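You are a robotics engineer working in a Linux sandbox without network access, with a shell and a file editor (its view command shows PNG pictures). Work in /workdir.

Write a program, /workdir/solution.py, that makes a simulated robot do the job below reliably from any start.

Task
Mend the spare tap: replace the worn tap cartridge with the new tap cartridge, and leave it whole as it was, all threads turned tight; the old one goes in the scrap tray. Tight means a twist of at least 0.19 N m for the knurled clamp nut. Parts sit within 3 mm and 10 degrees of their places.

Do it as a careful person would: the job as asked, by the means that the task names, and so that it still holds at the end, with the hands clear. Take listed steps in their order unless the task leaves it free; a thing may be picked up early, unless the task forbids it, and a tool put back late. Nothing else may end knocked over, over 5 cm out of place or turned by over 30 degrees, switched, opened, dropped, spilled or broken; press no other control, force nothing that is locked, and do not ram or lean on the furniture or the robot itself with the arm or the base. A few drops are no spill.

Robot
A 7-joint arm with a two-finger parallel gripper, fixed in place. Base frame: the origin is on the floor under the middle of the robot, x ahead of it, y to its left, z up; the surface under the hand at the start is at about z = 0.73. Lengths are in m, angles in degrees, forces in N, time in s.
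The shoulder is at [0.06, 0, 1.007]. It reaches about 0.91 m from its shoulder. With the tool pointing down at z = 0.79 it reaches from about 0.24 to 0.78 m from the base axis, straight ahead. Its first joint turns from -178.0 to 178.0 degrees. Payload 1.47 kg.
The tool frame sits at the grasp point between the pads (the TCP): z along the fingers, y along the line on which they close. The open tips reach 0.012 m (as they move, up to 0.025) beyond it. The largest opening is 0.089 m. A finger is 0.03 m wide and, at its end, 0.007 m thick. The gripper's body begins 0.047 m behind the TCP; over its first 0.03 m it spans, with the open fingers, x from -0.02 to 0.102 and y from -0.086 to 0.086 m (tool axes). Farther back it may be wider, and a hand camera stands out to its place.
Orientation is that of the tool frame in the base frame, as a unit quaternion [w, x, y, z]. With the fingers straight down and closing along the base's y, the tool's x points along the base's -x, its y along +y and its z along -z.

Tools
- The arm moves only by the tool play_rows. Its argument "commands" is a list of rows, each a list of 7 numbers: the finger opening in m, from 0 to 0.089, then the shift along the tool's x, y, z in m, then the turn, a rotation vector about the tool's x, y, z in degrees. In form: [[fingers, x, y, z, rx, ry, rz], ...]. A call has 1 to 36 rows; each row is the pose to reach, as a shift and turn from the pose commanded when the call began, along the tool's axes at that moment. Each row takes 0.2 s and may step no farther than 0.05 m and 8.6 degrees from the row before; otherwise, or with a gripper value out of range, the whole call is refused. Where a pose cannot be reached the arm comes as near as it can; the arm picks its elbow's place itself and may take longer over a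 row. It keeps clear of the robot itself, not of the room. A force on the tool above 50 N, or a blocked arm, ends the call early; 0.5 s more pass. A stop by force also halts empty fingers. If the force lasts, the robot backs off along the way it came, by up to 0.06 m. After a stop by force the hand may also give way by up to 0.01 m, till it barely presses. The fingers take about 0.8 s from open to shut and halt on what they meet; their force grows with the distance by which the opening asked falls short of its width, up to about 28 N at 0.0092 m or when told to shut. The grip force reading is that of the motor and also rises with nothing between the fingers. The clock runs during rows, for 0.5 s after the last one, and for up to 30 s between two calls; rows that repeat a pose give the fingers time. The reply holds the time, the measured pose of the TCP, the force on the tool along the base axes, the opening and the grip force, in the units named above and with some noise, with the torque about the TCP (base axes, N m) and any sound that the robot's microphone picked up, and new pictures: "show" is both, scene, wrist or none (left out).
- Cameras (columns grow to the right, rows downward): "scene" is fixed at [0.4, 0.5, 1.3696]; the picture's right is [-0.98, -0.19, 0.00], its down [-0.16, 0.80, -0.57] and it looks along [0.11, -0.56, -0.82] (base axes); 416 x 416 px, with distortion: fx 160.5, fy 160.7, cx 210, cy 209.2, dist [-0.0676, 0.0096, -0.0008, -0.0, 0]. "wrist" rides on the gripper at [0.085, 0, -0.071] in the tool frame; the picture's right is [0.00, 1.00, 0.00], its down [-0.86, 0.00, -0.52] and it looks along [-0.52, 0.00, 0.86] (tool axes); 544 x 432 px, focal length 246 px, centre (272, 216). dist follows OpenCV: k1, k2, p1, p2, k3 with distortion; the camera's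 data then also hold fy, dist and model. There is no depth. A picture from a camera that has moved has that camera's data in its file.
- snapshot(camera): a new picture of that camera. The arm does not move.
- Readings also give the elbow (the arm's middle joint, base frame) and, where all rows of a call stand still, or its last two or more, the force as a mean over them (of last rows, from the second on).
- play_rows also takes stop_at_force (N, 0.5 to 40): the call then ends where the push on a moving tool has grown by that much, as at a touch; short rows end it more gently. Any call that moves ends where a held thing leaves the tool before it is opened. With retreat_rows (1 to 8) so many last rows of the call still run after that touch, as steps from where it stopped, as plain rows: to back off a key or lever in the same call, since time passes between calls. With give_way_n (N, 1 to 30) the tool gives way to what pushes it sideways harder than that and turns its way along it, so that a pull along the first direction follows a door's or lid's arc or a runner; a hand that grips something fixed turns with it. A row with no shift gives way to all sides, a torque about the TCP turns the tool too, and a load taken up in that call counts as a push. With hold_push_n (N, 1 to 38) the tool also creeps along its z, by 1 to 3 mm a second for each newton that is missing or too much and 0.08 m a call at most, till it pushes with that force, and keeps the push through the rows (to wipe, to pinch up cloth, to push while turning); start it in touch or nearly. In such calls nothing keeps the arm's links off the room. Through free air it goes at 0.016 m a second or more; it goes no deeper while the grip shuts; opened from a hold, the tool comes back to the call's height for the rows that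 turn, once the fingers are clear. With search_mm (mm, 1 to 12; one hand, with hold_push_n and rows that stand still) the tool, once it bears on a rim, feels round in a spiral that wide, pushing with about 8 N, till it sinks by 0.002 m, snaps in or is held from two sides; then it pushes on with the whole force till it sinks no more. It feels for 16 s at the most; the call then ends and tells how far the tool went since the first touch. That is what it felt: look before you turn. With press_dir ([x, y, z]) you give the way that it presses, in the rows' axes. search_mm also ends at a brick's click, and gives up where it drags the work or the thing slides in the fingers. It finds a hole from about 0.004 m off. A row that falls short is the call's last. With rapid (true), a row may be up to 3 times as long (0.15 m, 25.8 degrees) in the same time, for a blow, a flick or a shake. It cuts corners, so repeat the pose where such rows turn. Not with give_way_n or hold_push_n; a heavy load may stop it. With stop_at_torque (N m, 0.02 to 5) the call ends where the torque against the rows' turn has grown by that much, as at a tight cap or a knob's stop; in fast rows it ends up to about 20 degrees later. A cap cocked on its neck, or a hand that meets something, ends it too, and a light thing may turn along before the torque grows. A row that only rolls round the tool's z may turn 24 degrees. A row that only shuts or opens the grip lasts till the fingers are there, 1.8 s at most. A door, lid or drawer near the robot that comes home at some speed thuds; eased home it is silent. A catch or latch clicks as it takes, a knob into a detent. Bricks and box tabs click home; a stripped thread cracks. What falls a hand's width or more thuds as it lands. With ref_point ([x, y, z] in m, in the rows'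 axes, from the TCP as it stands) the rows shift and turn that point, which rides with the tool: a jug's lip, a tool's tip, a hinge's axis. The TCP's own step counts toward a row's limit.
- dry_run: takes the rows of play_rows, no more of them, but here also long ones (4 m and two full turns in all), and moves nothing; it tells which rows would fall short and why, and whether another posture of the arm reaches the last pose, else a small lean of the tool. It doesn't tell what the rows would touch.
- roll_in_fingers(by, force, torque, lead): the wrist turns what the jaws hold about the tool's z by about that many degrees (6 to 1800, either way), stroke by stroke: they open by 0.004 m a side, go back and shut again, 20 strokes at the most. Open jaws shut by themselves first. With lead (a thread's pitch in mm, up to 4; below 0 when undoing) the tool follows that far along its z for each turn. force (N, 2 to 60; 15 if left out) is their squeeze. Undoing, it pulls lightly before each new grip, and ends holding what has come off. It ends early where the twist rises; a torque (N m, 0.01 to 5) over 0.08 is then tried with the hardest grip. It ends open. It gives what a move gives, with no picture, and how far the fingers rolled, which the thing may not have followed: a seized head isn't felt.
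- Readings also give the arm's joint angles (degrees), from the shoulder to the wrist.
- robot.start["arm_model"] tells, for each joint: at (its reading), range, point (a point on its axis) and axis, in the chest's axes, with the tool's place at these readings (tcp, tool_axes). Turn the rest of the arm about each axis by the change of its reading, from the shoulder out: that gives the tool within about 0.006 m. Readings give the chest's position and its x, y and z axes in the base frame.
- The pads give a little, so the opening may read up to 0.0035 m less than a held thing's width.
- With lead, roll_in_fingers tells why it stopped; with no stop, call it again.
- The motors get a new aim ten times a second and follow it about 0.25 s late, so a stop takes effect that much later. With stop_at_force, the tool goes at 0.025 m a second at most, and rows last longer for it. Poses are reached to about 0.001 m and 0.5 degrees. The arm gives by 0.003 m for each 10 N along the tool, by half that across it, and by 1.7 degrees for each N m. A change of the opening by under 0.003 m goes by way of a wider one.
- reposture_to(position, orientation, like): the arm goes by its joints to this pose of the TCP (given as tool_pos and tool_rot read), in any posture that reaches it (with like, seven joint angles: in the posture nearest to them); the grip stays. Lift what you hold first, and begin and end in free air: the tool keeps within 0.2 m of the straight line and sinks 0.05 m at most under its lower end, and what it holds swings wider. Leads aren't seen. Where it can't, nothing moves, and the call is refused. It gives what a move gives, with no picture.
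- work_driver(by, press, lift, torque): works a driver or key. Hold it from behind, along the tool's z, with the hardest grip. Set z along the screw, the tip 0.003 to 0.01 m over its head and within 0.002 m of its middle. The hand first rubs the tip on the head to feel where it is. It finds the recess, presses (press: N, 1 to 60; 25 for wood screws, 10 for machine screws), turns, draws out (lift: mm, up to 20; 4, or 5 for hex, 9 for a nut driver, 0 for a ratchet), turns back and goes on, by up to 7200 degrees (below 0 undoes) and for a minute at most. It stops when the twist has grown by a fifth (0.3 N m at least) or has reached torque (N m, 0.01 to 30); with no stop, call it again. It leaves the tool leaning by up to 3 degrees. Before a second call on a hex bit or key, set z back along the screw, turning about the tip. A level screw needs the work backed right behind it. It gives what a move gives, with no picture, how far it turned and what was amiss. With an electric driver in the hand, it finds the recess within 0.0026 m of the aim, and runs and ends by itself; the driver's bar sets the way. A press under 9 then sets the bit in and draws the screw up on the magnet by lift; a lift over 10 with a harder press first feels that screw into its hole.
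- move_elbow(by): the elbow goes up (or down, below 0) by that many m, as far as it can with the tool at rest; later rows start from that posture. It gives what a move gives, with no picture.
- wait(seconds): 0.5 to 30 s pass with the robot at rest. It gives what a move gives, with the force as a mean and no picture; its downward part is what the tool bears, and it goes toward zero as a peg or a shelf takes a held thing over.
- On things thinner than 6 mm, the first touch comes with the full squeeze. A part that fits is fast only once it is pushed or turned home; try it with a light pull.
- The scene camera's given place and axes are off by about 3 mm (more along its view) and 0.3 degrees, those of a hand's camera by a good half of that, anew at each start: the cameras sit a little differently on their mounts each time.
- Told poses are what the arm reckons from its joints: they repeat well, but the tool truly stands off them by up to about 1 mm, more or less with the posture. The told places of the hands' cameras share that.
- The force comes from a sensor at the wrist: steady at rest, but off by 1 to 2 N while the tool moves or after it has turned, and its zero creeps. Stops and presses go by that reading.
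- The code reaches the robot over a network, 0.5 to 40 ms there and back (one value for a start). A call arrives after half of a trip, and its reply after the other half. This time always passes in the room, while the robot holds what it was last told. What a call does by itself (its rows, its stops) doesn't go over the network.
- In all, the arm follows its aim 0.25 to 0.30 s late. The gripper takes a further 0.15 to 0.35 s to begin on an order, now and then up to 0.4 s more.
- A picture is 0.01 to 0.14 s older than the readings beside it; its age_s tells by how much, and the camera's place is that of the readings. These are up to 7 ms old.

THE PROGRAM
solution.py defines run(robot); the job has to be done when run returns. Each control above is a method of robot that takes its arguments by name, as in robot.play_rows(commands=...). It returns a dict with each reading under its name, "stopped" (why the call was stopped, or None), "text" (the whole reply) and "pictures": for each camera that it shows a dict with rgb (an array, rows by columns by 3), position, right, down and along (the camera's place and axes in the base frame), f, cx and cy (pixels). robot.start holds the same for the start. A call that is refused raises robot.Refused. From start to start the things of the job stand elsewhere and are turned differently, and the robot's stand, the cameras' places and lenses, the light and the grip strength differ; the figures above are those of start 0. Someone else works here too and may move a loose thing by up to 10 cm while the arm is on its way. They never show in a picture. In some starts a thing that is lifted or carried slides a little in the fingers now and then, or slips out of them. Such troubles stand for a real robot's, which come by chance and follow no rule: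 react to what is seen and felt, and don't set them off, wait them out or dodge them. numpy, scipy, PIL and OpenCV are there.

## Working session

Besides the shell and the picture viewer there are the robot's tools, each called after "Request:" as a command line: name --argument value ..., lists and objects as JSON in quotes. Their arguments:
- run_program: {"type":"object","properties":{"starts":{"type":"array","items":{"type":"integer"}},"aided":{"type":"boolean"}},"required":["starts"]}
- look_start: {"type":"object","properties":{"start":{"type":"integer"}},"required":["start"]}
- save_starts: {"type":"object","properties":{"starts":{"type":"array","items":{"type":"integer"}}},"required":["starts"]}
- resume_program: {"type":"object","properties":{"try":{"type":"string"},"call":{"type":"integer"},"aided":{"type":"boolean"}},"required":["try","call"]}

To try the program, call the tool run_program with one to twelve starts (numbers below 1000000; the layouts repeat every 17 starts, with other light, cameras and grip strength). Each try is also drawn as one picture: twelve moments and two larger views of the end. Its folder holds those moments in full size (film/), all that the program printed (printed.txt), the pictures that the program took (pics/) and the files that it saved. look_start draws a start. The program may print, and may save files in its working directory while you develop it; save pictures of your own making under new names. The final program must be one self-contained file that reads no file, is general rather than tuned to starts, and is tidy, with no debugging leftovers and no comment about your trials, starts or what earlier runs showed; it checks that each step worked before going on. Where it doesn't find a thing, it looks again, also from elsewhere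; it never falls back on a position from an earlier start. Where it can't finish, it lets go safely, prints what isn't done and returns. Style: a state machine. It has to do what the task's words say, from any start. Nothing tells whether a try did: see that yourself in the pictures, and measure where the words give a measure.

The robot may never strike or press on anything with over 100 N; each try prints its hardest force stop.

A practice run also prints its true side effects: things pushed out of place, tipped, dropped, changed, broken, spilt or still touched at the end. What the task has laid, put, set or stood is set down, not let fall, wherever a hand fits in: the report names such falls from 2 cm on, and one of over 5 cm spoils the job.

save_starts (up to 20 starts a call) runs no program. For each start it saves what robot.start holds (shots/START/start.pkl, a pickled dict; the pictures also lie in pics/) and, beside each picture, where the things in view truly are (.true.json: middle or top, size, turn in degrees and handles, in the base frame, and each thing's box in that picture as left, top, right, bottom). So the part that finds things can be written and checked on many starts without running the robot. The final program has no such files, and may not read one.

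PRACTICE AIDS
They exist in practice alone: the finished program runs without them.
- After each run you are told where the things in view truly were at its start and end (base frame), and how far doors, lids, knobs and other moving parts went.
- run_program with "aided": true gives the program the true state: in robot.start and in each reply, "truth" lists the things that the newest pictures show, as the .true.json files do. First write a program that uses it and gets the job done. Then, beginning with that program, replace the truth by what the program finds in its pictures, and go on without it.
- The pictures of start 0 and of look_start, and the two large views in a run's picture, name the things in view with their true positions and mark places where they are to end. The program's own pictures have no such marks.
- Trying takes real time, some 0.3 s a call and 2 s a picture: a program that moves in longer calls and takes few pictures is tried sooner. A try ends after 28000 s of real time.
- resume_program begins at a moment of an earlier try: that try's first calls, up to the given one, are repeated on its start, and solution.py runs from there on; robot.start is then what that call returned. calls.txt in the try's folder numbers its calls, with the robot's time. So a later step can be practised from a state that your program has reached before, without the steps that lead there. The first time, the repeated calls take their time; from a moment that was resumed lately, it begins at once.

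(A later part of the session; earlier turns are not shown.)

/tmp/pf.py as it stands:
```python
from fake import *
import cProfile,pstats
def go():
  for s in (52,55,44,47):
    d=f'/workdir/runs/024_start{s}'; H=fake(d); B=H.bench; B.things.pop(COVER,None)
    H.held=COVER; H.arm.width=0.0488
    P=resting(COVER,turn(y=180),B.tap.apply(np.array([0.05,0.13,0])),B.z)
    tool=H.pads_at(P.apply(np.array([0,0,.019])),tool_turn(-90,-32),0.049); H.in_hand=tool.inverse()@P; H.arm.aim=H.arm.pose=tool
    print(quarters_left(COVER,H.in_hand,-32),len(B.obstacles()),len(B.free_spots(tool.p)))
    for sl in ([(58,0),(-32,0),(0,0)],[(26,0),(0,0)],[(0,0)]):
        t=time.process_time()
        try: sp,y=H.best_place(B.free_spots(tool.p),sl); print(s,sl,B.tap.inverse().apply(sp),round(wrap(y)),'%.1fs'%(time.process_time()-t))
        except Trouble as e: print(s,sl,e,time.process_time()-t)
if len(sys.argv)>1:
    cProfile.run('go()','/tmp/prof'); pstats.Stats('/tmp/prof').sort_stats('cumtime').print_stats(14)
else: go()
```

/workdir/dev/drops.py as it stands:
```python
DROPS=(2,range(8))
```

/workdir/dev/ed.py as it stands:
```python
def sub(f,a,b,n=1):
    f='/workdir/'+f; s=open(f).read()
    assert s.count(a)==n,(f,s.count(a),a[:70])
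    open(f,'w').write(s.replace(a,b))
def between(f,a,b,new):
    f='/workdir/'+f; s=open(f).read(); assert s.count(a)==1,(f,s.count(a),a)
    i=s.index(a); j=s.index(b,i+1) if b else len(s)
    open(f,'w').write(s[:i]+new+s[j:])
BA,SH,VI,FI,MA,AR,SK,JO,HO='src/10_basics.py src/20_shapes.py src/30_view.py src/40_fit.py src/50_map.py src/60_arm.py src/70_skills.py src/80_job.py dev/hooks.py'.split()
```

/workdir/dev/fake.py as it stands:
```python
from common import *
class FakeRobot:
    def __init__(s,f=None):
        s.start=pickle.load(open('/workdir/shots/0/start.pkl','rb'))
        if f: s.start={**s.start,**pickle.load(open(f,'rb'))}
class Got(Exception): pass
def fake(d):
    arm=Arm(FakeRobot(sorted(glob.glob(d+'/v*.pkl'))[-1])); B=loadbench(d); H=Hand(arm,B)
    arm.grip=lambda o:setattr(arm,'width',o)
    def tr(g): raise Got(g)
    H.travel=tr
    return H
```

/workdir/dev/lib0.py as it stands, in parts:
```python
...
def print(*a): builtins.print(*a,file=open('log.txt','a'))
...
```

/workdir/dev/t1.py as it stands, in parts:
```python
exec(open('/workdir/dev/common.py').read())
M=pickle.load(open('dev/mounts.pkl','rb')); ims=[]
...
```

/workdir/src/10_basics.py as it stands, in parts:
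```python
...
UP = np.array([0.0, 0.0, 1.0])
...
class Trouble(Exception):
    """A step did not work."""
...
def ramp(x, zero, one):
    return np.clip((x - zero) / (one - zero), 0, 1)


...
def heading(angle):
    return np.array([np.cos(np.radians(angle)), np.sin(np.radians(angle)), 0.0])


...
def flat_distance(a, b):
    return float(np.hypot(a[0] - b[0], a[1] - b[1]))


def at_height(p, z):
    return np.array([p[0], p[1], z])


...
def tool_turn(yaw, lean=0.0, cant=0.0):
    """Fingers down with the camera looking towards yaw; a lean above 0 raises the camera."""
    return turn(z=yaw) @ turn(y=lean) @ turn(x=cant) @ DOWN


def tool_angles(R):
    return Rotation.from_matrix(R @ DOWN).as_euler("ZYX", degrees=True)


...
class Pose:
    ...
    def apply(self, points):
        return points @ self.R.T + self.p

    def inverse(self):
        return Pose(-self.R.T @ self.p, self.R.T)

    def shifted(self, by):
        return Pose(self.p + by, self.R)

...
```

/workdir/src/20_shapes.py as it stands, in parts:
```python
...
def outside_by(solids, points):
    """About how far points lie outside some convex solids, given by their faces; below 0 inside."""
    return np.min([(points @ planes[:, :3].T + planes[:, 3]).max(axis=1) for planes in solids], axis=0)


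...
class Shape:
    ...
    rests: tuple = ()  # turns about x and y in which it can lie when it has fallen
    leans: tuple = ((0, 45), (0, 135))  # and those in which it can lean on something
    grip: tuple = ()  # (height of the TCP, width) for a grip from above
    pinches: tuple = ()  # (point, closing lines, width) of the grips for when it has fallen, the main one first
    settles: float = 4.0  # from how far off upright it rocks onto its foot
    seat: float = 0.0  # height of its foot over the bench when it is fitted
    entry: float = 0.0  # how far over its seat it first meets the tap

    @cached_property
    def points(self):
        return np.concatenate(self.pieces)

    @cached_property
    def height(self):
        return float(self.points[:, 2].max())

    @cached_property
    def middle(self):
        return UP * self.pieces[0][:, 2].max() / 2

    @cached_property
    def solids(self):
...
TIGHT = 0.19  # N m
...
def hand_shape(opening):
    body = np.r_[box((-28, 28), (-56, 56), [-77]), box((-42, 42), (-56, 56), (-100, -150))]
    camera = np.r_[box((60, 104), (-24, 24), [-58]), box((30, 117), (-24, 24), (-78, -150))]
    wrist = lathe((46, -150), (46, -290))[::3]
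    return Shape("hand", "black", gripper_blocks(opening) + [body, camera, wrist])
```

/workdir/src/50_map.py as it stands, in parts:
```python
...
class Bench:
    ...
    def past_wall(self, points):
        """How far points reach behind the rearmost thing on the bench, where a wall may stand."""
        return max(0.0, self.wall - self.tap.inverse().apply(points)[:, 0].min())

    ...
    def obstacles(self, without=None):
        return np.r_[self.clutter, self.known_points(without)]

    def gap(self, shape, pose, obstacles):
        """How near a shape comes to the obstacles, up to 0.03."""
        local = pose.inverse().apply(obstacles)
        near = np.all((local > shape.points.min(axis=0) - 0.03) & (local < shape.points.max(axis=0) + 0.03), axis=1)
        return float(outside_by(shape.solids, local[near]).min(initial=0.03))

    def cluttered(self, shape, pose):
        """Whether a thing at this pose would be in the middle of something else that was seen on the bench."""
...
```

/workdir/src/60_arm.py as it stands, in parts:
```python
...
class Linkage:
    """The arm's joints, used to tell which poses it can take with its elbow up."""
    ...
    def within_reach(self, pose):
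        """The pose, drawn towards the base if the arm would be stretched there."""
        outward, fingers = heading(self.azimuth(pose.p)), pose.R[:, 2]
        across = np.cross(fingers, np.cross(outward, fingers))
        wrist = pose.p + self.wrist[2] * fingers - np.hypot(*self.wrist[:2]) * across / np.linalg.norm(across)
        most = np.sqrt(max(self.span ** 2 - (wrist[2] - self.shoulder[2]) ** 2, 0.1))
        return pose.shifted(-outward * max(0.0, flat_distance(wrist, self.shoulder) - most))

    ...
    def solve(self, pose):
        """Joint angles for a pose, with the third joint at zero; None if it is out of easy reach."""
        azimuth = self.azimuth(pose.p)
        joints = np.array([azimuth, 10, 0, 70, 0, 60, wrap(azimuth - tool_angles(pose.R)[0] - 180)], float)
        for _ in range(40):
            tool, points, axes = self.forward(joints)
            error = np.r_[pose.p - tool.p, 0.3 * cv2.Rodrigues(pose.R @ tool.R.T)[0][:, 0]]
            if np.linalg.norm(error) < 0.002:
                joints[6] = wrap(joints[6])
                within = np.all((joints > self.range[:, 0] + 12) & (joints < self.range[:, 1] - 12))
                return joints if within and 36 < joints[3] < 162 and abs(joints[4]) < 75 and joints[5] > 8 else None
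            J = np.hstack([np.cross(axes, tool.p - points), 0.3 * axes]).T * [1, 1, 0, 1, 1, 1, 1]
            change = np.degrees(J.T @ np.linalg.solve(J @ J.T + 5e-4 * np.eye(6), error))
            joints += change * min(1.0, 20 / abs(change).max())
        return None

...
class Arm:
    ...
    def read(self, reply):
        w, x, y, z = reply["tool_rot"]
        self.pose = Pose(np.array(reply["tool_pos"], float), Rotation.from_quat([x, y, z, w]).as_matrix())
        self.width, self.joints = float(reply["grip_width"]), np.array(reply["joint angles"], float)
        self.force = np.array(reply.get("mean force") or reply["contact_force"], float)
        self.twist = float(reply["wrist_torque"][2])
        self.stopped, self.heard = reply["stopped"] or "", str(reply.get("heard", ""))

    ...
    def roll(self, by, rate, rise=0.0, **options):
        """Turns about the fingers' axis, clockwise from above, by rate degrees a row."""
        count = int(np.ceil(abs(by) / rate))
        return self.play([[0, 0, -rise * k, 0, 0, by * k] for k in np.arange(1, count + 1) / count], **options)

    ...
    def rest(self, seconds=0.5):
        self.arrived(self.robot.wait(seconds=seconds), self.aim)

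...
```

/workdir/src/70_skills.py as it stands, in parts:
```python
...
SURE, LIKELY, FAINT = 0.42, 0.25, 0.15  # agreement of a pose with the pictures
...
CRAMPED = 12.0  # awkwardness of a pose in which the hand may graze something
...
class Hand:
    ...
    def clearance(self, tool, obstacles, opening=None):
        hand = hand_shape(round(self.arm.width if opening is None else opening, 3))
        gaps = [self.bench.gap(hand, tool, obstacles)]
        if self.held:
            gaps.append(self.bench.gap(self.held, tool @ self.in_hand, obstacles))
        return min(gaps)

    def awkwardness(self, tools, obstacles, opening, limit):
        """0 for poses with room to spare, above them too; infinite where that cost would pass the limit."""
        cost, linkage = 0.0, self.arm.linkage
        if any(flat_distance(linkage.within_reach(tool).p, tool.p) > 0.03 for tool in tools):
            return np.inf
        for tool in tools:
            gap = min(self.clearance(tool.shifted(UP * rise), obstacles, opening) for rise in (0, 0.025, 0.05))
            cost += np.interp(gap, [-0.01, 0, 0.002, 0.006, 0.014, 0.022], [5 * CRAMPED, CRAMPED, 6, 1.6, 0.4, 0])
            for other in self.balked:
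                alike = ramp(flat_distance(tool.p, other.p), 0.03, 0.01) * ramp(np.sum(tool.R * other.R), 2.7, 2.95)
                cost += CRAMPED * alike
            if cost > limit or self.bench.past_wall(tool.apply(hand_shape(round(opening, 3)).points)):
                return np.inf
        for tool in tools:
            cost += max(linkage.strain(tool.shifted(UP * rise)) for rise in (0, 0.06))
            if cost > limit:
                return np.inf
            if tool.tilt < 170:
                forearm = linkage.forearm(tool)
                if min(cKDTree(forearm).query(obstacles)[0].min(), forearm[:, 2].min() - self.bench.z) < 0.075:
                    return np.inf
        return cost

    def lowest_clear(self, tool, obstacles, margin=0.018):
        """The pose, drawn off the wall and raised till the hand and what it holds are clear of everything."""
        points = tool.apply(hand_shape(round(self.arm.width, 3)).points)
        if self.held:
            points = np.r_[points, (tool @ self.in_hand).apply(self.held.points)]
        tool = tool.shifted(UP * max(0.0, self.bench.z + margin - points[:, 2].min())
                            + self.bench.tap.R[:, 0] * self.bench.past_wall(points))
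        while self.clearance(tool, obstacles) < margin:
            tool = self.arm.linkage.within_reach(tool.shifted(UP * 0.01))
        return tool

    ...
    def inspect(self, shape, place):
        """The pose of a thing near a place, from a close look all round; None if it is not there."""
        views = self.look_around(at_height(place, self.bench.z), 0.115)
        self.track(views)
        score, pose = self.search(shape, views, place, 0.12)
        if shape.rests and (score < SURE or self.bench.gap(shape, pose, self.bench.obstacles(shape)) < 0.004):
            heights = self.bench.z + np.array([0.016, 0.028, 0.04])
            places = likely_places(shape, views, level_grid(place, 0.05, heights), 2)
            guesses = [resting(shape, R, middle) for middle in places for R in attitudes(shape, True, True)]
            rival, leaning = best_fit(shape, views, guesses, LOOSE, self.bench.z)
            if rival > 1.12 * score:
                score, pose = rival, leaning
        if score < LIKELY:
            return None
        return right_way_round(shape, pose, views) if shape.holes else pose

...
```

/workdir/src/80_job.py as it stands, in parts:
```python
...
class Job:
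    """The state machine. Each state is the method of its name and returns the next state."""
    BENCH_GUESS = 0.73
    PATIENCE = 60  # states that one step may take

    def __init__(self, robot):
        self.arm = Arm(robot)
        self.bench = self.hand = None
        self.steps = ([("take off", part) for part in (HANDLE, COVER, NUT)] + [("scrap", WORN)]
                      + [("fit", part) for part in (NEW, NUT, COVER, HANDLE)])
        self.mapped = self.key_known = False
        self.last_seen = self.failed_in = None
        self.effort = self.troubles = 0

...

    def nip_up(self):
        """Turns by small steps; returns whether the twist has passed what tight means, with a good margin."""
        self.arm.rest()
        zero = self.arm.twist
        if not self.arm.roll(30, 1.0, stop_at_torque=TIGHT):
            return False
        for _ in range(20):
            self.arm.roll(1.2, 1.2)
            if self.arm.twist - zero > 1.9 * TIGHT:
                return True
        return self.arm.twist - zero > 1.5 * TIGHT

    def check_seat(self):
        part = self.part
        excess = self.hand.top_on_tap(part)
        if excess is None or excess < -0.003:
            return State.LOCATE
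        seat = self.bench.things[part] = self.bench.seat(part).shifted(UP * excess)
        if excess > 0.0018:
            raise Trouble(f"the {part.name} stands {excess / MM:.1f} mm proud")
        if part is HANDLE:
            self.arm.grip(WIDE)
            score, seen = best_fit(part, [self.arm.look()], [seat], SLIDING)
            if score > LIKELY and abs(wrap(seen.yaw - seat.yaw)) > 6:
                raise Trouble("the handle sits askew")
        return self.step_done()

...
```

```bash
cd /workdir && cat > /tmp/e15.py <<'EOF'
import sys; sys.path.insert(0,'/workdir/dev')
from ed import *
between(SK,"    def awkwardness(","    def lowest_clear(",'''    def crowding(self, tool, obstacles, opening, rises=(0, 0.025, 0.05)):
        """0 for a pose with room to spare, above it too; CRAMPED where the hand would touch."""
        gap = min(self.clearance(tool.shifted(UP * rise), obstacles, opening) for rise in rises)
        return np.interp(gap, [-0.01, 0, 0.002, 0.006, 0.014, 0.022], [5 * CRAMPED, CRAMPED, 6, 1.6, 0.4, 0])

    def drawbacks(self, tools, obstacles, opening):
        """The costs of some poses, the quickest to work out first."""
        linkage = self.arm.linkage
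        for tool in tools:
            too_far = flat_distance(linkage.within_reach(tool).p, tool.p) > 0.03
            if too_far or self.bench.past_wall(tool.apply(hand_shape(round(opening, 3)).points)):
                yield np.inf
            for other in self.balked:
                alike = ramp(flat_distance(tool.p, other.p), 0.03, 0.01) * ramp(np.sum(tool.R * other.R), 2.7, 2.95)
                yield CRAMPED * alike
        rough = []
        for tool in tools:
            rough.append(self.crowding(tool, obstacles[::11], opening, [0]))
            yield rough[-1]
        for tool, counted in zip(tools, rough):
            yield self.crowding(tool, obstacles, opening) - counted
            strain = linkage.strain(tool)
            yield strain
            yield max(0.0, linkage.strain(tool.shifted(UP * 0.06)) - strain)
            if tool.tilt < 170:
                forearm = linkage.forearm(tool)
                if min(cKDTree(forearm).query(obstacles)[0].min(), forearm[:, 2].min() - self.bench.z) < 0.075:
                    yield np.inf

    def awkwardness(self, tools, obstacles, opening, limit):
        """The whole cost of some poses; infinite once it passes the limit."""
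        total = 0.0
        for cost in self.drawbacks(tools, obstacles, opening):
            total += cost
            if total > limit:
                return np.inf
        return total

''')
sub(SH,'''    @cached_property
    def height(self):''','''    @cached_property
    def bounds(self):
        return self.points.min(axis=0), self.points.max(axis=0)

    @cached_property
    def height(self):''')
sub(MA,"""        local = pose.inverse().apply(obstacles)
        near = np.all((local > shape.points.min(axis=0) - 0.03) & (local < shape.points.max(axis=0) + 0.03), axis=1)
        return float(outside_by(shape.solids, local[near]).min(initial=0.03))
""","""        local = pose.inverse().apply(obstacles)
        for axis, (low, high) in enumerate(zip(*shape.bounds)):
            local = local[(local[:, axis] > low - 0.03) & (local[:, axis] < high + 0.03)]
        return float(outside_by(shape.solids, local).min(initial=0.03))
""")
sub(SH,"(points @ planes[:, :3].T + planes[:, 3]).max(axis=1)","(planes[:, :3] @ points.T + planes[:, 3:]).max(axis=0)")
sub(AR,"for _ in range(40):","for _ in range(18):")
EOF
python /tmp/e15.py; dev/py /tmp/pf.py 1 | cut -c1-130
```

```text
(np.float64(58.0), 1) 7564 316
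52 [(58, 0), (-32, 0), (0, 0)] [0.06 0.13 0.  ] -50 9.2s
52 [(26, 0), (0, 0)] [0.02 0.13 0.  ] -50 3.4s
52 [(0, 0)] [0.02 0.13 0.  ] -50 0.2s
(np.float64(58.0), 1) 8338 356
55 [(58, 0), (-32, 0), (0, 0)] [0.04 0.15 0.  ] -50 16.1s
55 [(26, 0), (0, 0)] [0.01 0.12 0.  ] -50 8.9s
55 [(0, 0)] [0.01 0.12 0.  ] -130 0.1s
(np.float64(58.0), 1) 7727 367
44 [(58, 0), (-32, 0), (0, 0)] [0.07 0.16 0.  ] 130 14.2s
44 [(26, 0), (0, 0)] [0.03 0.14 0.  ] -50 6.8s
44 [(0, 0)] [0.03 0.12 0.  ] -150 0.4s
(np.float64(58.0), 1) 7922 385
47 [(58, 0), (-32, 0), (0, 0)] [0.07 0.14 0.  ] -50 11.9s
47 [(26, 0), (0, 0)] [0.01 0.16 0.  ] -70 1.5s
47 [(0, 0)] [0.02 0.13 0.  ] -130 0.1s
Wed Dec 23 16:49:24 2026    /tmp/prof

         20969552 function calls (20934497 primitive calls) in 73.430 seconds

   Ordered by: cumulative time
   List reduced from 348 to 14 due to restriction <14>

   ncalls  tottime  percall  cumtime  percall filename:lineno(function)
        1    0.000    0.000   73.430   73.430 {built-in method builtins.exec}
        1    0.000    0.000   73.430   73.430 <string>:1(<module>)
        1    0.009    0.009   73.430   73.430 /tmp/pf.py:3(go)
       12    0.120    0.010   72.980    6.082 <string>:1276(best_place)
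       12    0.098    0.008   71.712    5.976 <string>:975(cheapest)
    18725    0.251    0.000   71.570    0.004 <string>:1282(extra)
    18725    0.140    0.000   59.712    0.003 <string>:1048(awkwardness)
    52693    0.808    0.000   59.573    0.001 <string>:1024(drawbacks)
     3162    1.815    0.001   26.533    0.008 <string>:811(solve)
     2993    0.024    0.000   25.479    0.009 <string>:831(strain)
    28383    0.209    0.000   18.236    0.001 <string>:1019(crowding)
105846/70853    0.126    0.000   17.625    0.000 {built-in method builtins.min}
    63376    0.242    0.000   17.531    0.000 <string>:1021(<genexpr>)
    34993    0.249    0.000   17.199    0.000 <string>:1012(clearance)
```

```bash
cd /workdir && cat > /tmp/ik.py <<'EOF'
from fake import *
src=open('/workdir/src/60_arm.py').read()
ns=dict(globals()); exec(src.replace('range(18)','range(40)'),ns)
st=FakeRobot().start; A=Linkage(st); B=ns['Linkage'](st)
g=np.random.default_rng(0); n=[0,0,0]
for i in range(2500):
    az=g.uniform(-40,110); P=Pose(at_height(A.shoulder+g.uniform(.25,.75)*heading(az),g.uniform(.75,1.1)),tool_turn(g.uniform(0,360),g.choice([0,0,-32,58,28]),g.choice([0,0,0,58])))
    a,b=A.solve(P),B.solve(P); n[0]+=a is not None; n[1]+=b is not None
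    if (a is None)!=(b is None): print(P.p,tool_angles(P.R),b)
print(n)
EOF
dev/py /tmp/ik.py; dev/py /tmp/pf.py | grep 's$'
```

```text
[1500, 1500, 0]
52 [(58, 0), (-32, 0), (0, 0)] [0.06 0.13 0.  ] -50 8.3s
52 [(26, 0), (0, 0)] [0.02 0.13 0.  ] -50 3.5s
52 [(0, 0)] [0.02 0.13 0.  ] -50 0.1s
55 [(58, 0), (-32, 0), (0, 0)] [0.04 0.15 0.  ] -50 14.1s
55 [(26, 0), (0, 0)] [0.01 0.12 0.  ] -50 9.7s
55 [(0, 0)] [0.01 0.12 0.  ] -130 0.1s
44 [(58, 0), (-32, 0), (0, 0)] [0.07 0.16 0.  ] 130 13.2s
44 [(26, 0), (0, 0)] [0.03 0.14 0.  ] -50 4.2s
44 [(0, 0)] [0.03 0.12 0.  ] -150 0.2s
47 [(58, 0), (-32, 0), (0, 0)] [0.07 0.14 0.  ] -50 6.2s
47 [(26, 0), (0, 0)] [0.01 0.16 0.  ] -70 0.9s
47 [(0, 0)] [0.02 0.13 0.  ] -130 0.1s
```

```bash
cd /workdir && dev/build dev/hooks.py && rm -f runs/023_*/v*.pkl
```

```text
(no output)
```

Request:
run_program --starts '[62,63,64,65,66,67,68,69,70,71,72,73]' --aided true

```text
start 62: the program ran to its end; ended at 677 s after 344 calls; force stops 0; side effects: none; picture: runs/026_start62/film.png
truly, at the start (base frame, m): tap cartridge middle [0.568, 0.221, 0.764], turned 159.0 degrees; tap cover middle [0.585, 0.35, 0.836], turned -90.0 degrees; tap handle middle [0.556, 0.35, 0.873], turned -90.0 degrees; scrap top [0.698, 0.041, 0.734], turned -84.0 degrees
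truly, at the end (base frame, m): tap cover middle [0.585, 0.35, 0.836], turned -90.0 degrees; tap handle middle [0.556, 0.351, 0.873], turned -91.0 degrees; worn tap cartridge middle [0.699, 0.041, 0.768], turned 170.0 degrees; scrap top [0.698, 0.041, 0.734], turned -84.0 degrees; tap leaflet middle [0.743, 0.328, 0.863], turned -89.0 degrees
PICK_UP: the handle is no longer where it was seen
The tap is mended and the worn cartridge is in the scrap tray.

start 63: the program ran to its end; ended at 646 s after 334 calls; force stops 0; side effects: none; picture: runs/026_start63/film.png
truly, at the start (base frame, m): tap cartridge middle [0.436, 0.273, 0.764], turned -156.0 degrees; tap cover middle [0.535, 0.35, 0.836], turned -90.0 degrees; tap handle middle [0.506, 0.35, 0.873], turned -90.0 degrees; scrap top [0.64, 0.035, 0.734], turned -91.0 degrees
truly, at the end (base frame, m): tap cover middle [0.535, 0.35, 0.836], turned -81.0 degrees; tap handle middle [0.506, 0.35, 0.873], turned -90.0 degrees; worn tap cartridge middle [0.635, 0.035, 0.768], turned -90.0 degrees; scrap top [0.64, 0.035, 0.734], turned -91.0 degrees; tap leaflet middle [0.725, 0.409, 0.863], turned -94.0 degrees
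The tap is mended and the worn cartridge is in the scrap tray.

start 64: the program ran to its end; ended at 651 s after 333 calls; force stops 0; side effects: none; picture: runs/026_start64/film.png
truly, at the start (base frame, m): tap cartridge middle [0.534, 0.113, 0.764], turned 150.0 degrees; tap cover middle [0.585, 0.35, 0.836], turned -90.0 degrees; tap handle middle [0.556, 0.35, 0.873], turned -90.0 degrees; scrap top [0.648, 0.079, 0.734], turned -93.0 degrees; tap leaflet middle [0.764, 0.392, 0.863], turned -89.0 degrees; pump barrel middle [0.525, -0.035, 0.792], turned 0.0 degrees
truly, at the end (base frame, m): tap cover middle [0.585, 0.35, 0.836], turned -90.0 degrees; tap handle middle [0.556, 0.35, 0.873], turned -90.0 degrees; worn tap cartridge middle [0.642, 0.077, 0.768], turned -91.0 degrees; scrap top [0.648, 0.079, 0.734], turned -93.0 degrees; tap leaflet middle [0.764, 0.392, 0.863], turned -89.0 degrees
The tap is mended and the worn cartridge is in the scrap tray.

start 65: the program ran to its end; ended at 826 s after 400 calls; force stops 0; side effects: none; picture: runs/026_start65/film.png
truly, at the start (base frame, m): tap cartridge middle [0.444, 0.227, 0.764], turned -126.0 degrees; tap cover middle [0.485, 0.35, 0.836], turned -90.0 degrees; tap handle middle [0.456, 0.35, 0.873], turned -90.0 degrees; scrap top [0.603, 0.053, 0.734], turned -100.0 degrees; pump barrel middle [0.425, -0.035, 0.792], turned 0.0 degrees; valve ball middle [0.425, -0.086, 0.761], turned 0.0 degrees; drying block middle [0.425, -0.101, 0.752], turned 90.0 degrees; pump spring middle [0.425, -0.126, 0.749], turned 0.0 degrees; pump piston middle [0.425, -0.17, 0.759], turned 0.0 degrees; pump head middle [0.52, -0.126, 0.741], turned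 0.0 degrees; scrap tray middle [0.603, 0.053, 0.742], turned -100.0 degrees
truly, at the end (base frame, m): tap cover middle [0.485, 0.35, 0.836], turned -90.0 degrees; tap handle middle [0.456, 0.35, 0.873], turned -90.0 degrees; worn tap cartridge middle [0.604, 0.048, 0.746], turned -105.0 degrees; scrap top [0.603, 0.053, 0.734], turned -100.0 degrees; tap leaflet middle [0.665, 0.365, 0.863], turned -95.0 degrees
SCRAP: it slipped out of the fingers
PICK_UP: the handle is no longer where it was seen
SEAT: it slipped out of the fingers
The tap is mended and the worn cartridge is in the scrap tray.

start 66: the program ran to its end; ended at 617 s after 321 calls; force stops 0; side effects: none; picture: runs/026_start66/film.png
truly, at the start (base frame, m): tap cartridge middle [0.388, 0.258, 0.764], turned -106.0 degrees; tap cover middle [0.385, 0.35, 0.836], turned -90.0 degrees; tap handle middle [0.356, 0.35, 0.873], turned -90.0 degrees; scrap top [0.483, 0.063, 0.734], turned -119.0 degrees; pump barrel middle [0.325, -0.035, 0.792], turned 0.0 degrees; scrap tray middle [0.483, 0.063, 0.742], turned -119.0 degrees; valve ball middle [0.325, -0.086, 0.761], turned 0.0 degrees; drying block middle [0.325, -0.101, 0.752], turned 90.0 degrees
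truly, at the end (base frame, m): tap cover middle [0.385, 0.35, 0.836], turned -90.0 degrees; tap handle middle [0.356, 0.35, 0.873], turned -90.0 degrees; worn tap cartridge middle [0.48, 0.064, 0.768], turned -90.0 degrees; scrap top [0.483, 0.063, 0.734], turned -119.0 degrees; tap leaflet middle [0.583, 0.374, 0.863], turned -92.0 degrees
The tap is mended and the worn cartridge is in the scrap tray.

start 67: the program ran to its end; ended at 640 s after 337 calls; force stops 0; side effects: none; picture: runs/026_start67/film.png
truly, at the start (base frame, m): tap cartridge middle [0.405, 0.449, 0.764], turned 13.0 degrees; tap cover middle [0.485, 0.5, 0.836], turned -90.0 degrees; tap handle middle [0.456, 0.5, 0.873], turned -90.0 degrees; scrap top [0.453, 0.275, 0.734], turned 28.0 degrees
truly, at the end (base frame, m): tap cover middle [0.485, 0.5, 0.836], turned -90.0 degrees; tap handle middle [0.456, 0.5, 0.873], turned -90.0 degrees; worn tap cartridge middle [0.449, 0.275, 0.768], turned -90.0 degrees; scrap top [0.453, 0.275, 0.734], turned 28.0 degrees; tap leaflet middle [0.644, 0.398, 0.863], turned -94.0 degrees; scrap tray middle [0.453, 0.275, 0.742], turned 28.0 degrees
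The tap is mended and the worn cartridge is in the scrap tray.

start 68: the program ran to its end; ended at 724 s after 384 calls; force stops 0; side effects: none; picture: runs/026_start68/film.png
truly, at the start (base frame, m): tap cartridge middle [0.358, 0.536, 0.764], turned -17.0 degrees; tap cover middle [0.385, 0.45, 0.836], turned -90.0 degrees; tap handle middle [0.356, 0.45, 0.873], turned -90.0 degrees; scrap top [0.538, 0.146, 0.734], turned -62.0 degrees
truly, at the end (base frame, m): tap cover middle [0.385, 0.45, 0.836], turned -91.0 degrees; tap handle middle [0.356, 0.45, 0.873], turned -90.0 degrees; worn tap cartridge middle [0.535, 0.148, 0.768], turned -90.0 degrees; scrap top [0.538, 0.146, 0.734], turned -62.0 degrees; tap leaflet middle [0.568, 0.497, 0.863], turned -88.0 degrees
MEASURE_TAP: the handle is not where it seemed to be
The tap is mended and the worn cartridge is in the scrap tray.

start 69: the program ran to its end; ended at 619 s after 321 calls; force stops 0; side effects: none; picture: runs/026_start69/film.png
truly, at the start (base frame, m): tap cartridge middle [0.493, 0.181, 0.764], turned -3.0 degrees; tap cover middle [0.485, 0.3, 0.836], turned -90.0 degrees; tap handle middle [0.456, 0.3, 0.873], turned -90.0 degrees; scrap top [0.556, 0.009, 0.734], turned -109.0 degrees; tap leaflet middle [0.658, 0.301, 0.863], turned -90.0 degrees
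truly, at the end (base frame, m): tap cover middle [0.485, 0.3, 0.836], turned -90.0 degrees; tap handle middle [0.456, 0.3, 0.873], turned -90.0 degrees; worn tap cartridge middle [0.553, 0.009, 0.768], turned -90.0 degrees; scrap top [0.556, 0.009, 0.734], turned -109.0 degrees; tap leaflet middle [0.658, 0.301, 0.863], turned -90.0 degrees
The tap is mended and the worn cartridge is in the scrap tray.

start 70: the program ran to its end; ended at 644 s after 332 calls; force stops 0; side effects: none; picture: runs/026_start70/film.png
truly, at the start (base frame, m): tap cartridge middle [0.462, -0.048, 0.764], turned 115.0 degrees; tap cover middle [0.661, 0.046, 0.836], turned -135.0 degrees; tap handle middle [0.641, 0.067, 0.873], turned -135.0 degrees; scrap top [0.477, -0.22, 0.734], turned -142.0 degrees; pump barrel middle [0.347, -0.184, 0.792], turned -45.0 degrees; scrap tray middle [0.477, -0.22, 0.742], turned -142.0 degrees; valve ball middle [0.311, -0.22, 0.761], turned -45.0 degrees; drying block middle [0.3, -0.23, 0.752], turned 45.0 degrees; tap leaflet middle [0.78, -0.073, 0.863], turned -137.0 degrees; pump head middle [0.349, -0.315, 0.741], turned -45.0 degrees
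truly, at the end (base frame, m): tap cover middle [0.661, 0.046, 0.836], turned -131.0 degrees; tap handle middle [0.64, 0.067, 0.873], turned -135.0 degrees; worn tap cartridge middle [0.476, -0.218, 0.768], turned -135.0 degrees; scrap top [0.477, -0.22, 0.734], turned -142.0 degrees; tap leaflet middle [0.78, -0.073, 0.863], turned -137.0 degrees
The tap is mended and the worn cartridge is in the scrap tray.

start 71: the program ran to its end; ended at 651 s after 335 calls; force stops 0; side effects: none; picture: runs/026_start71/film.png
truly, at the start (base frame, m): tap cartridge middle [0.472, 0.154, 0.764], turned 46.0 degrees; tap cover middle [0.535, 0.35, 0.836], turned -90.0 degrees; tap handle middle [0.506, 0.35, 0.873], turned -90.0 degrees; scrap top [0.649, 0.017, 0.734], turned -79.0 degrees; pump barrel middle [0.475, -0.035, 0.792], turned 0.0 degrees
truly, at the end (base frame, m): tap cover middle [0.535, 0.35, 0.836], turned -90.0 degrees; tap handle middle [0.506, 0.35, 0.873], turned -90.0 degrees; worn tap cartridge middle [0.649, 0.019, 0.768], turned 170.0 degrees; scrap top [0.649, 0.017, 0.734], turned -79.0 degrees; tap leaflet middle [0.69, 0.322, 0.863], turned -93.0 degrees
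The tap is mended and the worn cartridge is in the scrap tray.

start 72: the program ran to its end; ended at 640 s after 331 calls; force stops 0; side effects: none; picture: runs/026_start72/film.png
truly, at the start (base frame, m): tap cartridge middle [0.454, -0.013, 0.764], turned 87.0 degrees; tap cover middle [0.435, 0.3, 0.836], turned -90.0 degrees; tap handle middle [0.406, 0.3, 0.873], turned -90.0 degrees; scrap top [0.586, 0.002, 0.734], turned -101.0 degrees; tap leaflet middle [0.606, 0.312, 0.863], turned -84.0 degrees; pump barrel middle [0.375, -0.085, 0.792], turned 0.0 degrees
truly, at the end (base frame, m): tap cover middle [0.435, 0.3, 0.836], turned -90.0 degrees; tap handle middle [0.406, 0.3, 0.873], turned -91.0 degrees; worn tap cartridge middle [0.583, 0.0, 0.768], turned -91.0 degrees; scrap top [0.586, 0.002, 0.734], turned -101.0 degrees; tap leaflet middle [0.606, 0.312, 0.863], turned -84.0 degrees
The tap is mended and the worn cartridge is in the scrap tray.

start 73: the program ran to its end; ended at 645 s after 330 calls; force stops 0; side effects: none; picture: runs/026_start73/film.png
truly, at the start (base frame, m): tap cartridge middle [0.118, 0.411, 0.764], turned 94.0 degrees; tap cover middle [0.06, 0.555, 0.836], turned -45.0 degrees; tap handle middle [0.04, 0.535, 0.873], turned -45.0 degrees; scrap top [0.33, 0.398, 0.734], turned -56.0 degrees; tap leaflet middle [0.187, 0.694, 0.863], turned -49.0 degrees
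truly, at the end (base frame, m): tap cover middle [0.06, 0.555, 0.836], turned -45.0 degrees; tap handle middle [0.04, 0.535, 0.873], turned -45.0 degrees; worn tap cartridge middle [0.327, 0.394, 0.768], turned -46.0 degrees; scrap top [0.33, 0.398, 0.734], turned -56.0 degrees; tap leaflet middle [0.187, 0.694, 0.863], turned -49.0 degrees
The tap is mended and the worn cartridge is in the scrap tray.
```

```bash
cd /workdir; dev/sum 026 | cut -c1-420 | grep -A1 'start65\|start68'; dev/lg 026_start68 0 50 0.0 | cut -c1-130 | grep -v reposture; echo; grep -h -m1 ' fit ' runs/02[346]_*/log.txt | awk '{print $2}' | sort | tr '\n' ' '; echo; for d in runs/02[346]_*; do grep -m2 ' fit ' $d/log.txt | tail -1; done | awk '{print $2}' | sort | tr '\n' ' '; echo; for d in runs/026_*; do echo -n "$d: "; grep 'nip_up' $d/log.txt | sed 's/.* T \([-0-9.]*\) .*/\1/' | tr '\n' ' '; echo; done; grep 'fit.* cover' runs/026_start63/log.txt | grep 'free 2' | cut -c1-120;  awk '/^== (PICK_UP|SEAT|CHECK_SEAT) cover/{p=1} /^== CHECK_SEAT cover/{p=0} p' runs/026_start63/log.txt | grep -v 'PIC$\|centre' | cut -c1-150
```

```text
## runs/026_start65  83 pics cpu 79  | tap  1 12 yaw -0 | disp 7 -9 yaw -1
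off:ha@89 off:co@106 off:cl@157 off:wo@174 [Slipped it slipped out of the fingers] RECOVER:wo@175 LOCATE:wo@177 STAND_UP:wo@190 SCRAP:wo@200 fit:ne@225 fit:cl@249 fit:co@319 PICK_UP:ha@332 [Trouble the handle is no longer where it was seen] RECOVER:ha@335 LOCATE:ha@337 PICK_UP:ha@352 SEAT:ha@359 [Slipped it slipped out of the fingers] RECOVER:ha@360 LOCATE:ha@362 fit:ha@386 WITHDRAW:ca@399 
--
## runs/026_start68  68 pics cpu 43  | disp -1 -8 yaw 1 | tap  2 10 yaw 0
FIND_TAP:ha@0 MEASURE_TAP:ha@14 [Trouble the handle is not where it seemed to be] RECOVER:ha@21 FIND_TAP:ha@22 MEASURE_TAP:ha@36 MAP_BENCH:ha@58 off:ha@116 off:co@130 off:cl@183 off:wo@197 fit:ne@224 fit:cl@245 fit:co@345 fit:ha@367 WITHDRAW:ca@383 
== FIND_TAP handle call 0 cpu 2
1 find_tap t1 57.7 438.4 1125.0 a 0 0 0 F 0.1 0.0 -0.1 T -0.01 w88.8 J 0 98 0 88 -89
2 find_tap/grip t2 57.6 438.4 1125.0 a 0 0 0 F 0.0 0.0 0.1 T 0.0 w88.8 J 0 98 0 88 -89
      fit 0.55 handle 355.0 454.3 870.8 yaw 180 tilt 0 | err -1.0 4.3 -2.2 yaw -0 tt 0 free 4 0.8s
== MEASURE_TAP handle call 14 cpu 4
16 measure_tap/look_around/travel t23 383.4 454.2 973.2 a -6 -0 -0 F 0.0 -0.3 -0.2 T 0.0 w88.8 J -16 94 5 69 -123
18 measure_tap/look_around/travel t28 384.0 453.8 974.0 a -125 -0 -0 F -0.1 -0.9 0.5 T 0.0 w88.8 J -32 94 11 69 -7
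20 measure_tap/look_around/travel t32 384.4 454.0 973.8 a 114 -0 0 F -0.1 -0.9 0.5 T 0.0 w88.8 J -50 93 19 71 107
      fit 0.23 handle 355.8 450.3 871.8 yaw -180 tilt 0 | err -0.2 0.3 -1.2 yaw 0 tt 0 free 4 0.1s
!! Trouble the handle is not where it seemed to be
== RECOVER handle call 21 cpu 5
22 recover/rest t35 384.4 454.0 973.8 a 115 -0 0 F 0.0 -0.6 0.3 T 0.0 w88.8 J -50 93 19 71 107
== FIND_TAP handle call 22 cpu 5
23 find_tap t36 384.1 454.1 1085.9 a 114 0 0 F 0.1 -0.2 0.1 T 0.0 w88.8 J -49 75 17 89 109
24 find_tap/grip t37 383.9 454.2 1086.1 a 115 0 0 F 0.2 -0.5 0.3 T 0.0 w88.8 J -49 75 17 89 109
      fit 0.54 handle 354.3 453.7 872.0 yaw -180 tilt 0 | err -1.7 3.7 -1.0 yaw 0 tt 0 free 4 0.9s
== MEASURE_TAP handle call 36 cpu 7
38 measure_tap/look_around/travel t62 383.2 453.4 975.1 a -6 0 -0 F -0.3 0.0 0.1 T 0.0 w88.8 J -16 94 5 69 -123
40 measure_tap/look_around/travel t66 383.5 453.7 975.4 a -125 -0 -0 F 0.2 -0.6 0.4 T 0.0 w88.8 J -30 94 9 69 -6
42 measure_tap/look_around/travel t71 383.1 453.5 974.9 a 115 -0 0 F 0.3 -0.6 0.5 T 0.0 w88.8 J -50 94 19 71 107
      fit 0.29 handle 357.8 450.3 871.4 yaw -180 tilt 0 | err 1.8 0.3 -1.6 yaw 0 tt 0 free 4 0.1s
47 measure_tap/travel t76 386.3 450.4 933.2 a 115 0 0 F 0.3 -0.4 0.3 T 0.0 w88.8 J 0 99 0 62 119
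48 measure_tap/top_on_tap/grip t78 386.5 450.5 933.1 a 115 0 -0 F 0.2 -0.7 0.7 T 0.01 w0.0 J 0 99 0 62 119
49 measure_tap/top_on_tap/feel t80 386.4 450.5 920.3 a 115 0 0 F -0.1 0.0 0.1 T -0.01 w0.0 J 0 100 0 60 119
50 measure_tap/top_on_tap/feel t83 386.4 450.4 910.4 a 115 0 0 F 0.0 -0.4 0.7 T 0.0 w0.0 J 0 101 0 59 119 row 14: TOUCH

0.41 0.44 0.45 0.46 0.47 0.48 0.49 0.49 0.49 0.51 0.52 0.53 0.53 0.54 0.55 0.55 0.55 0.55 0.56 0.56 0.57 0.58 0.58 0.59 0.59 0.60 0.60 0.61 0.61 0.62 0.64 0.65 0.66 0.66 
0.23 0.27 0.30 0.30 0.31 0.31 0.31 0.33 0.35 0.37 0.38 0.39 0.40 0.40 0.41 0.42 0.44 0.46 0.47 0.47 0.49 0.50 0.50 0.50 0.51 0.53 0.53 0.54 0.54 0.55 0.55 0.56 0.58 0.61 
runs/026_start62: 0.01 -0.21 0.25 0.3 0.31 0.33 0.34 0.34 0.33 0.34 0.33 0.32 0.55 
runs/026_start63: 0.01 -0.13 0.22 0.22 0.25 0.22 0.27 0.3 0.28 0.32 0.34 0.33 0.33 0.32 0.34 0.45 
runs/026_start64: 0.02 0.03 0.23 0.22 0.26 0.27 0.05 -0.01 0.04 0.34 0.35 0.04 0.04 0.35 0.34 0.78 
runs/026_start65: 0.01 0.03 0.21 0.22 0.25 0.24 0.28 0.3 0.29 0.32 0.34 0.34 0.34 0.33 0.34 0.35 0.7 
runs/026_start66: -0.01 -0.17 0.23 0.34 0.35 0.34 0.33 0.38 
runs/026_start67: 0.01 -0.21 0.19 0.34 0.34 0.33 0.35 0.34 0.4 
runs/026_start68: -0.01 -0.21 0.21 0.2 0.24 0.26 0.26 0.29 0.31 0.32 0.33 0.29 0.29 0.28 0.21 0.24 0.09 0.07 0.18 0.34 0.34 0.04 0.0 0.02 0.15 0.3 0.23 0.24 0.14 0.12 0.14 0.32 0.5 
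runs/026_start69: -0.02 -0.15 0.24 0.27 0.25 0.29 0.32 0.33 0.33 0.35 
runs/026_start70: 0.02 -0.18 0.22 0.23 0.24 0.27 0.28 0.29 0.3 0.33 0.03 0.33 0.33 0.34 0.22 0.34 0.41 
runs/026_start71: -0.01 -0.1 0.27 0.28 0.29 0.31 0.34 0.32 0.34 0.33 0.31 0.32 0.22 0.58 
runs/026_start72: 0.0 -0.1 0.21 0.22 0.24 0.25 0.28 0.29 0.3 0.32 0.32 0.35 0.35 0.35 0.33 0.35 0.56 
runs/026_start73: -0.01 0.02 0.21 0.22 0.23 0.24 -0.02 0.27 0.29 0.3 0.33 0.35 0.35 0.35 0.34 0.36 
      fit 0.66 cover 576.3 139.5 747.5 yaw -120 tilt 0 | err 0.3 -0.5 -0.5 yaw -2 truetilt 0 free 2 0.0s
      fit 0.71 cover 576.3 139.5 747.5 yaw -120 tilt 0 | err 0.3 -0.5 -0.5 yaw -2 truetilt 0 free 2 0.0s
== PICK_UP cover call 289 cpu 35
290 pick_up/grip t568 535.1 349.0 884.7 a -52 -0 -0 F -0.2 -0.1 0.1 T -0.01 w70.4 J 17 93 -9 59 -85
291 pick_up/travel t572 576.0 138.9 804.5 a -97 0 0 F -0.4 -0.4 -1.5 T 0.01 w70.4 J 6 113 -3 42 -65
      fit 0.71 cover 576.3 139.5 747.5 yaw -120 tilt 0 | err 0.3 -0.5 -0.5 yaw -2 truetilt 0 free 2 0.0s
293 pick_up t573 575.9 139.2 798.6 a -97 0 0 F -0.1 -0.6 -1.4 T 0.01 w70.4 J 5 113 -3 41 -65
298 pick_up/reach_down/feel t578 576.5 139.2 759.9 a -97 0 0 F 0.1 -0.2 0.3 T 0.0 w70.4 J 5 113 -4 36 -65
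300 pick_up/close_on/grip t580 576.4 139.2 759.9 a -97 0 0 F 0.2 -0.1 0.1 T 0.0 w48.8 J 5 113 -4 36 -65
== SEAT cover call 300 cpu 35
301 seat/travel t587 535.2 348.9 927.0 a -157 0 0 F 0.2 -0.8 -1.4 T 0.0 w48.4 J 3 90 -1 64 14
302 seat/feel t590 535.2 349.0 883.8 a -157 0 0 F -0.4 0.0 -0.3 T 0.01 w48.4 J 3 94 -2 58 14
303 seat/feel t594 535.6 349.3 847.8 a -157 0 0 F 0.9 0.7 -1.3 T -0.01 w48.4 J 1 96 -1 53 13 heard: snap stopped in row 20: TOUCH
304 seat/feel t597 535.6 349.3 847.8 a -157 0 0 F -0.2 0.4 0.5 T -0.02 w48.4 J 1 96 -1 53 14 stopped in row 9: TOUCH
305 seat/let_go/grip t598 535.6 348.9 847.6 a -157 0 0 F 0.0 -0.3 0.1 T 0.0 w70.4 J 1 96 -1 53 13
```

```bash
cd /workdir; grep -l 'crack' runs/*/log.txt | head; for d in runs/0[12]*; do [ -f $d/log.txt ] && grep 'nip_up' $d/log.txt | tail -1 | sed 's/.* T \([-0-9.]*\) .*/\1/'; done | sort -n | tail -8 | tr '\n' ' '; echo; for r in 017 018 020 021 023 024; do dev/sum $r 2>/dev/null | grep -B1 'LOCATE:wo@[0-9]* \(fit:ne\|FIND_KEY\)' | grep '^##' | cut -c4-22; done | while read d x; do echo $d; awk '/^== /{st=$2} st=="SCRAP" && /DROP|left the tool/ {if($1=="DROP") getline; print}' $d/log.txt | cut -c1-90; done
```

```text
0.59 0.61 0.62 0.65 0.68 0.7 0.74 0.78 
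runs/023_start50
179 scrap/find_place/travel t366 454.3 302.3 847.8 a -180 -0 -0 F 0.1 0.0 0.1 T 0.0 w0.0 J
```

```bash
cd /workdir && cat > /tmp/e16.py <<'EOF'
import sys; sys.path.insert(0,'/workdir/dev')
from ed import *
sub(JO,"""        if score < LIKELY:
            raise Trouble("the handle is not where it seemed to be")""","""        if score < FAINT:
            raise Trouble("the handle is not where it seemed to be")""")
between(JO,"    def nip_up(","    def check_seat(",'''    def nip_up(self):
        """Turns by small steps; returns whether the twist has repeatedly passed what tight means by a good margin."""
        self.arm.rest()
        zero, twists = self.arm.twist, []
        if not self.arm.roll(30, 1.0, stop_at_torque=TIGHT):
            return False
        while len(twists) < 20:
            self.arm.roll(1.2, 1.2)
            twists.append(self.arm.twist - zero)
            if twists[-1] > 2 * TIGHT or sum(twist > 1.55 * TIGHT for twist in twists) == 3:
                print(f"The clamp nut is tight: it took {twists[-1]:.2f} N m.")
                return True
        return False

''')
EOF
python /tmp/e16.py && dev/build dev/hooks.py dev/drops.py && dev/lg 026_start68 290 345 | grep -v 'PIC$' | sed 's/tighten.//; s/ J .*row/ row/; s/ J [-0-9 ]*$//' | cut -c1-110 | head -60
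```

```text
290 nip_up/roll t584 384.7 450.2 849.4 a -27 -0 0 F 0.2 -0.3 0.0 T 0.24 w42.3
291 nip_up/roll t585 384.7 450.2 849.4 a -28 -0 0 F 0.2 -0.2 0.0 T 0.26 w42.3
292 nip_up/roll t585 384.7 450.2 849.4 a -30 -0 0 F 0.1 -0.6 0.1 T 0.26 w42.0
293 nip_up/roll t586 384.7 450.2 849.4 a -31 -0 0 F 0.4 -0.3 0.2 T 0.29 w42.0
294 nip_up/roll t587 384.7 450.2 849.4 a -32 -0 0 F 0.4 -0.4 0.1 T 0.31 w42.0
295 nip_up/roll t588 384.7 450.2 849.4 a -33 -0 0 F 0.3 -0.6 0.1 T 0.32 w42.0
296 nip_up/roll t588 384.7 450.2 849.4 a -34 -0 0 F 0.1 -0.4 0.0 T 0.33 w42.0
297 nip_up/roll t589 384.5 450.3 849.4 a -36 -0 0 F -0.4 0.0 0.3 T 0.29 w42.0
298 nip_up/roll t590 384.4 450.4 849.4 a -37 -0 0 F -0.3 0.4 -0.1 T 0.29 w42.0
299 nip_up/roll t591 384.6 450.3 849.4 a -38 -0 0 F 0.1 0.0 0.2 T 0.28 w42.0
300 nip_up/roll t592 384.5 450.4 849.4 a -39 -0 0 F -0.1 0.2 0.1 T 0.21 w42.0
301 nip_up/roll t592 384.6 450.4 849.4 a -40 -0 0 F 0.3 -0.1 0.2 T 0.24 w41.7
302 nip_up/roll t593 384.4 450.6 849.4 a -42 -0 0 F -0.1 0.5 0.2 T 0.09 w41.7
303 nip_up/roll t594 384.7 450.3 849.5 a -43 -0 0 F 0.2 -0.1 0.2 T 0.07 w41.1
304 nip_up/roll t595 384.5 450.5 849.5 a -44 -0 0 F 0.0 0.5 0.2 T 0.18 w41.1
305 nip_up/roll t595 384.4 450.6 849.5 a -45 -0 0 F 0.1 -0.2 0.1 T 0.34 w41.1
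306 nip_up/roll t596 384.4 450.6 849.5 a -46 -0 0 F 0.2 -0.3 0.3 T 0.34 w41.1
307 nip_up/roll t597 384.5 450.7 849.5 a -48 -0 0 F -0.9 -1.4 2.0 T 0.04 w41.1
308 regrip/let_go/grip t598 384.4 450.7 849.4 a -48 -0 0 F 0.0 -0.1 0.1 T 0.0 w53.7
309 regrip t599 385.5 450.8 849.3 a -48 -0 0 F 0.0 -0.2 0.2 T 0.0 w53.7
310 regrip/roll t600 384.8 451.3 849.6 a -17 -0 0 F 0.0 -0.1 -0.1 T 0.0 w53.7
311 regrip/close_on/grip t602 384.7 450.2 849.4 a -18 -0 -0 F -3.0 -5.1 2.0 T -0.02 w41.1
312 <genexpr>/roll t603 385.1 450.1 849.3 a -25 -0 -0 F -1.1 -1.4 0.0 T -0.26 w40.8 row 5: the torque grew by 
313 regrip/let_go/grip t604 385.1 450.2 849.4 a -25 -0 -0 F 0.1 -0.3 0.0 T 0.0 w52.5
314 regrip t605 384.5 451.0 849.3 a -25 -0 -0 F 0.0 -0.3 0.0 T 0.01 w52.5
315 regrip/roll t606 384.1 451.3 849.3 a -16 -0 -0 F 0.0 0.1 -0.2 T 0.0 w52.5
316 regrip/close_on/grip t607 384.2 450.4 849.2 a -16 -0 -0 F -1.9 -3.8 1.3 T 0.0 w42.0
317 nip_up/rest t608 384.2 450.4 849.2 a -16 -0 -0 F -2.0 -4.1 1.3 T 0.0 w42.0
318 nip_up/roll t609 384.5 450.3 849.2 a -16 -0 -0 F 1.2 1.1 0.0 T 0.02 w42.0 row 3: the torque grew by the am
319 nip_up/roll t610 384.5 450.3 849.2 a -17 -0 -0 F 0.2 -0.3 -0.1 T 0.15 w42.0
320 nip_up/roll t611 384.4 450.3 849.2 a -18 -0 -0 F 0.0 -0.3 -0.1 T 0.3 w42.0
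321 nip_up/roll t612 384.5 450.3 849.2 a -19 -0 -0 F 0.3 -0.2 0.1 T 0.23 w42.0
322 nip_up/roll t612 384.4 450.3 849.2 a -20 -0 0 F 0.0 0.0 -0.1 T 0.24 w41.7
323 nip_up/roll t613 384.6 450.3 849.2 a -22 -0 0 F 0.6 -0.1 -0.1 T 0.14 w41.7
324 nip_up/roll t614 384.3 450.4 849.3 a -23 -0 0 F -0.3 -0.1 0.1 T 0.12 w41.1
325 nip_up/roll t615 384.6 450.3 849.3 a -24 -0 0 F 0.7 -0.4 0.1 T 0.14 w41.1
326 nip_up/roll t616 384.3 450.4 849.3 a -25 -0 0 F 0.2 -0.4 0.1 T 0.32 w40.8
327 nip_up/roll t616 384.2 450.5 849.3 a -26 -0 0 F 0.0 -0.4 0.3 T 0.5 w40.8
328 let_go/grip t617 384.2 450.5 849.3 a -27 -0 0 F 0.1 -0.2 0.0 T 0.0 w62.4
== CHECK_SEAT clamp nut call 328 cpu 42
329 check_seat/top_on_tap t619 384.2 450.3 884.9 a -27 -0 0 F 0.1 -0.2 0.1 T -0.01 w62.4
330 check_seat/top_on_tap/grip t620 384.4 450.5 885.2 a -27 -0 0 F 0.0 -0.2 0.0 T -0.01 w22.5
331 check_seat/top_on_tap/feel t621 384.9 451.9 884.9 a -27 -0 0 F 0.0 0.0 0.0 T -0.01 w22.5
332 check_seat/top_on_tap/feel t624 384.9 451.6 873.2 a -27 -0 0 F -0.1 -0.1 0.5 T 0.0 w22.5 row 14: TOUCH
333 check_seat/top_on_tap t625 384.6 451.0 884.9 a -27 -0 0 F 0.1 0.1 0.0 T 0.01 w22.5
== PICK_UP cover call 333 cpu 42
334 pick_up/grip t627 384.8 451.2 885.4 a -27 -0 0 F 0.0 0.2 0.0 T 0.0 w71.1
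335 pick_up/travel t632 384.2 296.2 805.5 a 168 -0 0 F 0.1 -0.6 0.5 T 0.01 w71.1
336 pick_up/travel t635 384.9 240.4 806.1 a 108 0 0 F 0.0 -0.4 0.0 T 0.0 w71.1
      fit 0.59 cover 384.3 241.0 748.1 yaw -180 tilt 0 | err -0.7 1.0 0.1 yaw 0 tt 0 free 2 0.0s
338 pick_up t636 384.1 240.4 800.7 a 108 -0 0 F 0.2 -0.4 0.2 T 0.01 w71.1
339 pick_up/reach_down/centre_on t637 384.1 240.4 800.8 a 108 0 0 F 0.2 -0.5 0.2 T 0.01 w71.1
340 pick_up/reach_down/centre_on t638 383.7 241.2 800.6 a 108 -0 0 F 0.1 -0.5 0.0 T 0.0 w71.1
341 pick_up/reach_down/centre_on t638 385.0 241.7 800.8 a 108 -0 0 F 0.3 -0.4 0.3 T 0.01 w71.1
342 pick_up/reach_down/centre_on t639 384.2 240.0 800.8 a 108 -0 0 F 0.3 -0.5 0.3 T 0.01 w71.1
343 pick_up/reach_down/feel t642 384.8 240.2 760.2 a 108 -0 0 F 0.2 0.1 0.1 T 0.0 w71.1
345 pick_up/close_on/grip t644 384.7 240.6 760.1 a 108 -0 0 F 0.0 -0.1 0.1 T 0.0 w48.9
== SEAT cover call 345 cpu 42
```

```bash
cd /workdir && cat > /tmp/e17.py <<'EOF'
import sys; sys.path.insert(0,'/workdir/dev')
from ed import *
sub(JO,"""        while len(twists) < 20:
            self.arm.roll(1.2, 1.2)
            twists.append(self.arm.twist - zero)
            if twists[-1] > 2 * TIGHT or sum(twist > 1.55 * TIGHT for twist in twists) == 3:
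""","""        for _ in range(20):
            self.arm.roll(1.2, 1.2)
            twists.append(self.arm.twist - zero)
            if any(sum(twist > margin * TIGHT for twist in twists) >= count for margin, count in self.TIGHT_ENOUGH):
""")
sub(JO,"""    PATIENCE = 60  # states that one step may take
""","""    PATIENCE = 60  # states that one step may take
    TIGHT_ENOUGH = ((2.0, 1), (1.55, 3), (1.25, 12))  # (multiple of the twist asked for, how often it must be read)
""")
sub(JO,"has repeatedly passed what tight means by a good margin","has passed what tight means by a good margin")
EOF
python /tmp/e17.py && dev/build dev/hooks.py dev/drops.py; rm -f runs/024_*/v*.pkl
```

```text
(no output)
```

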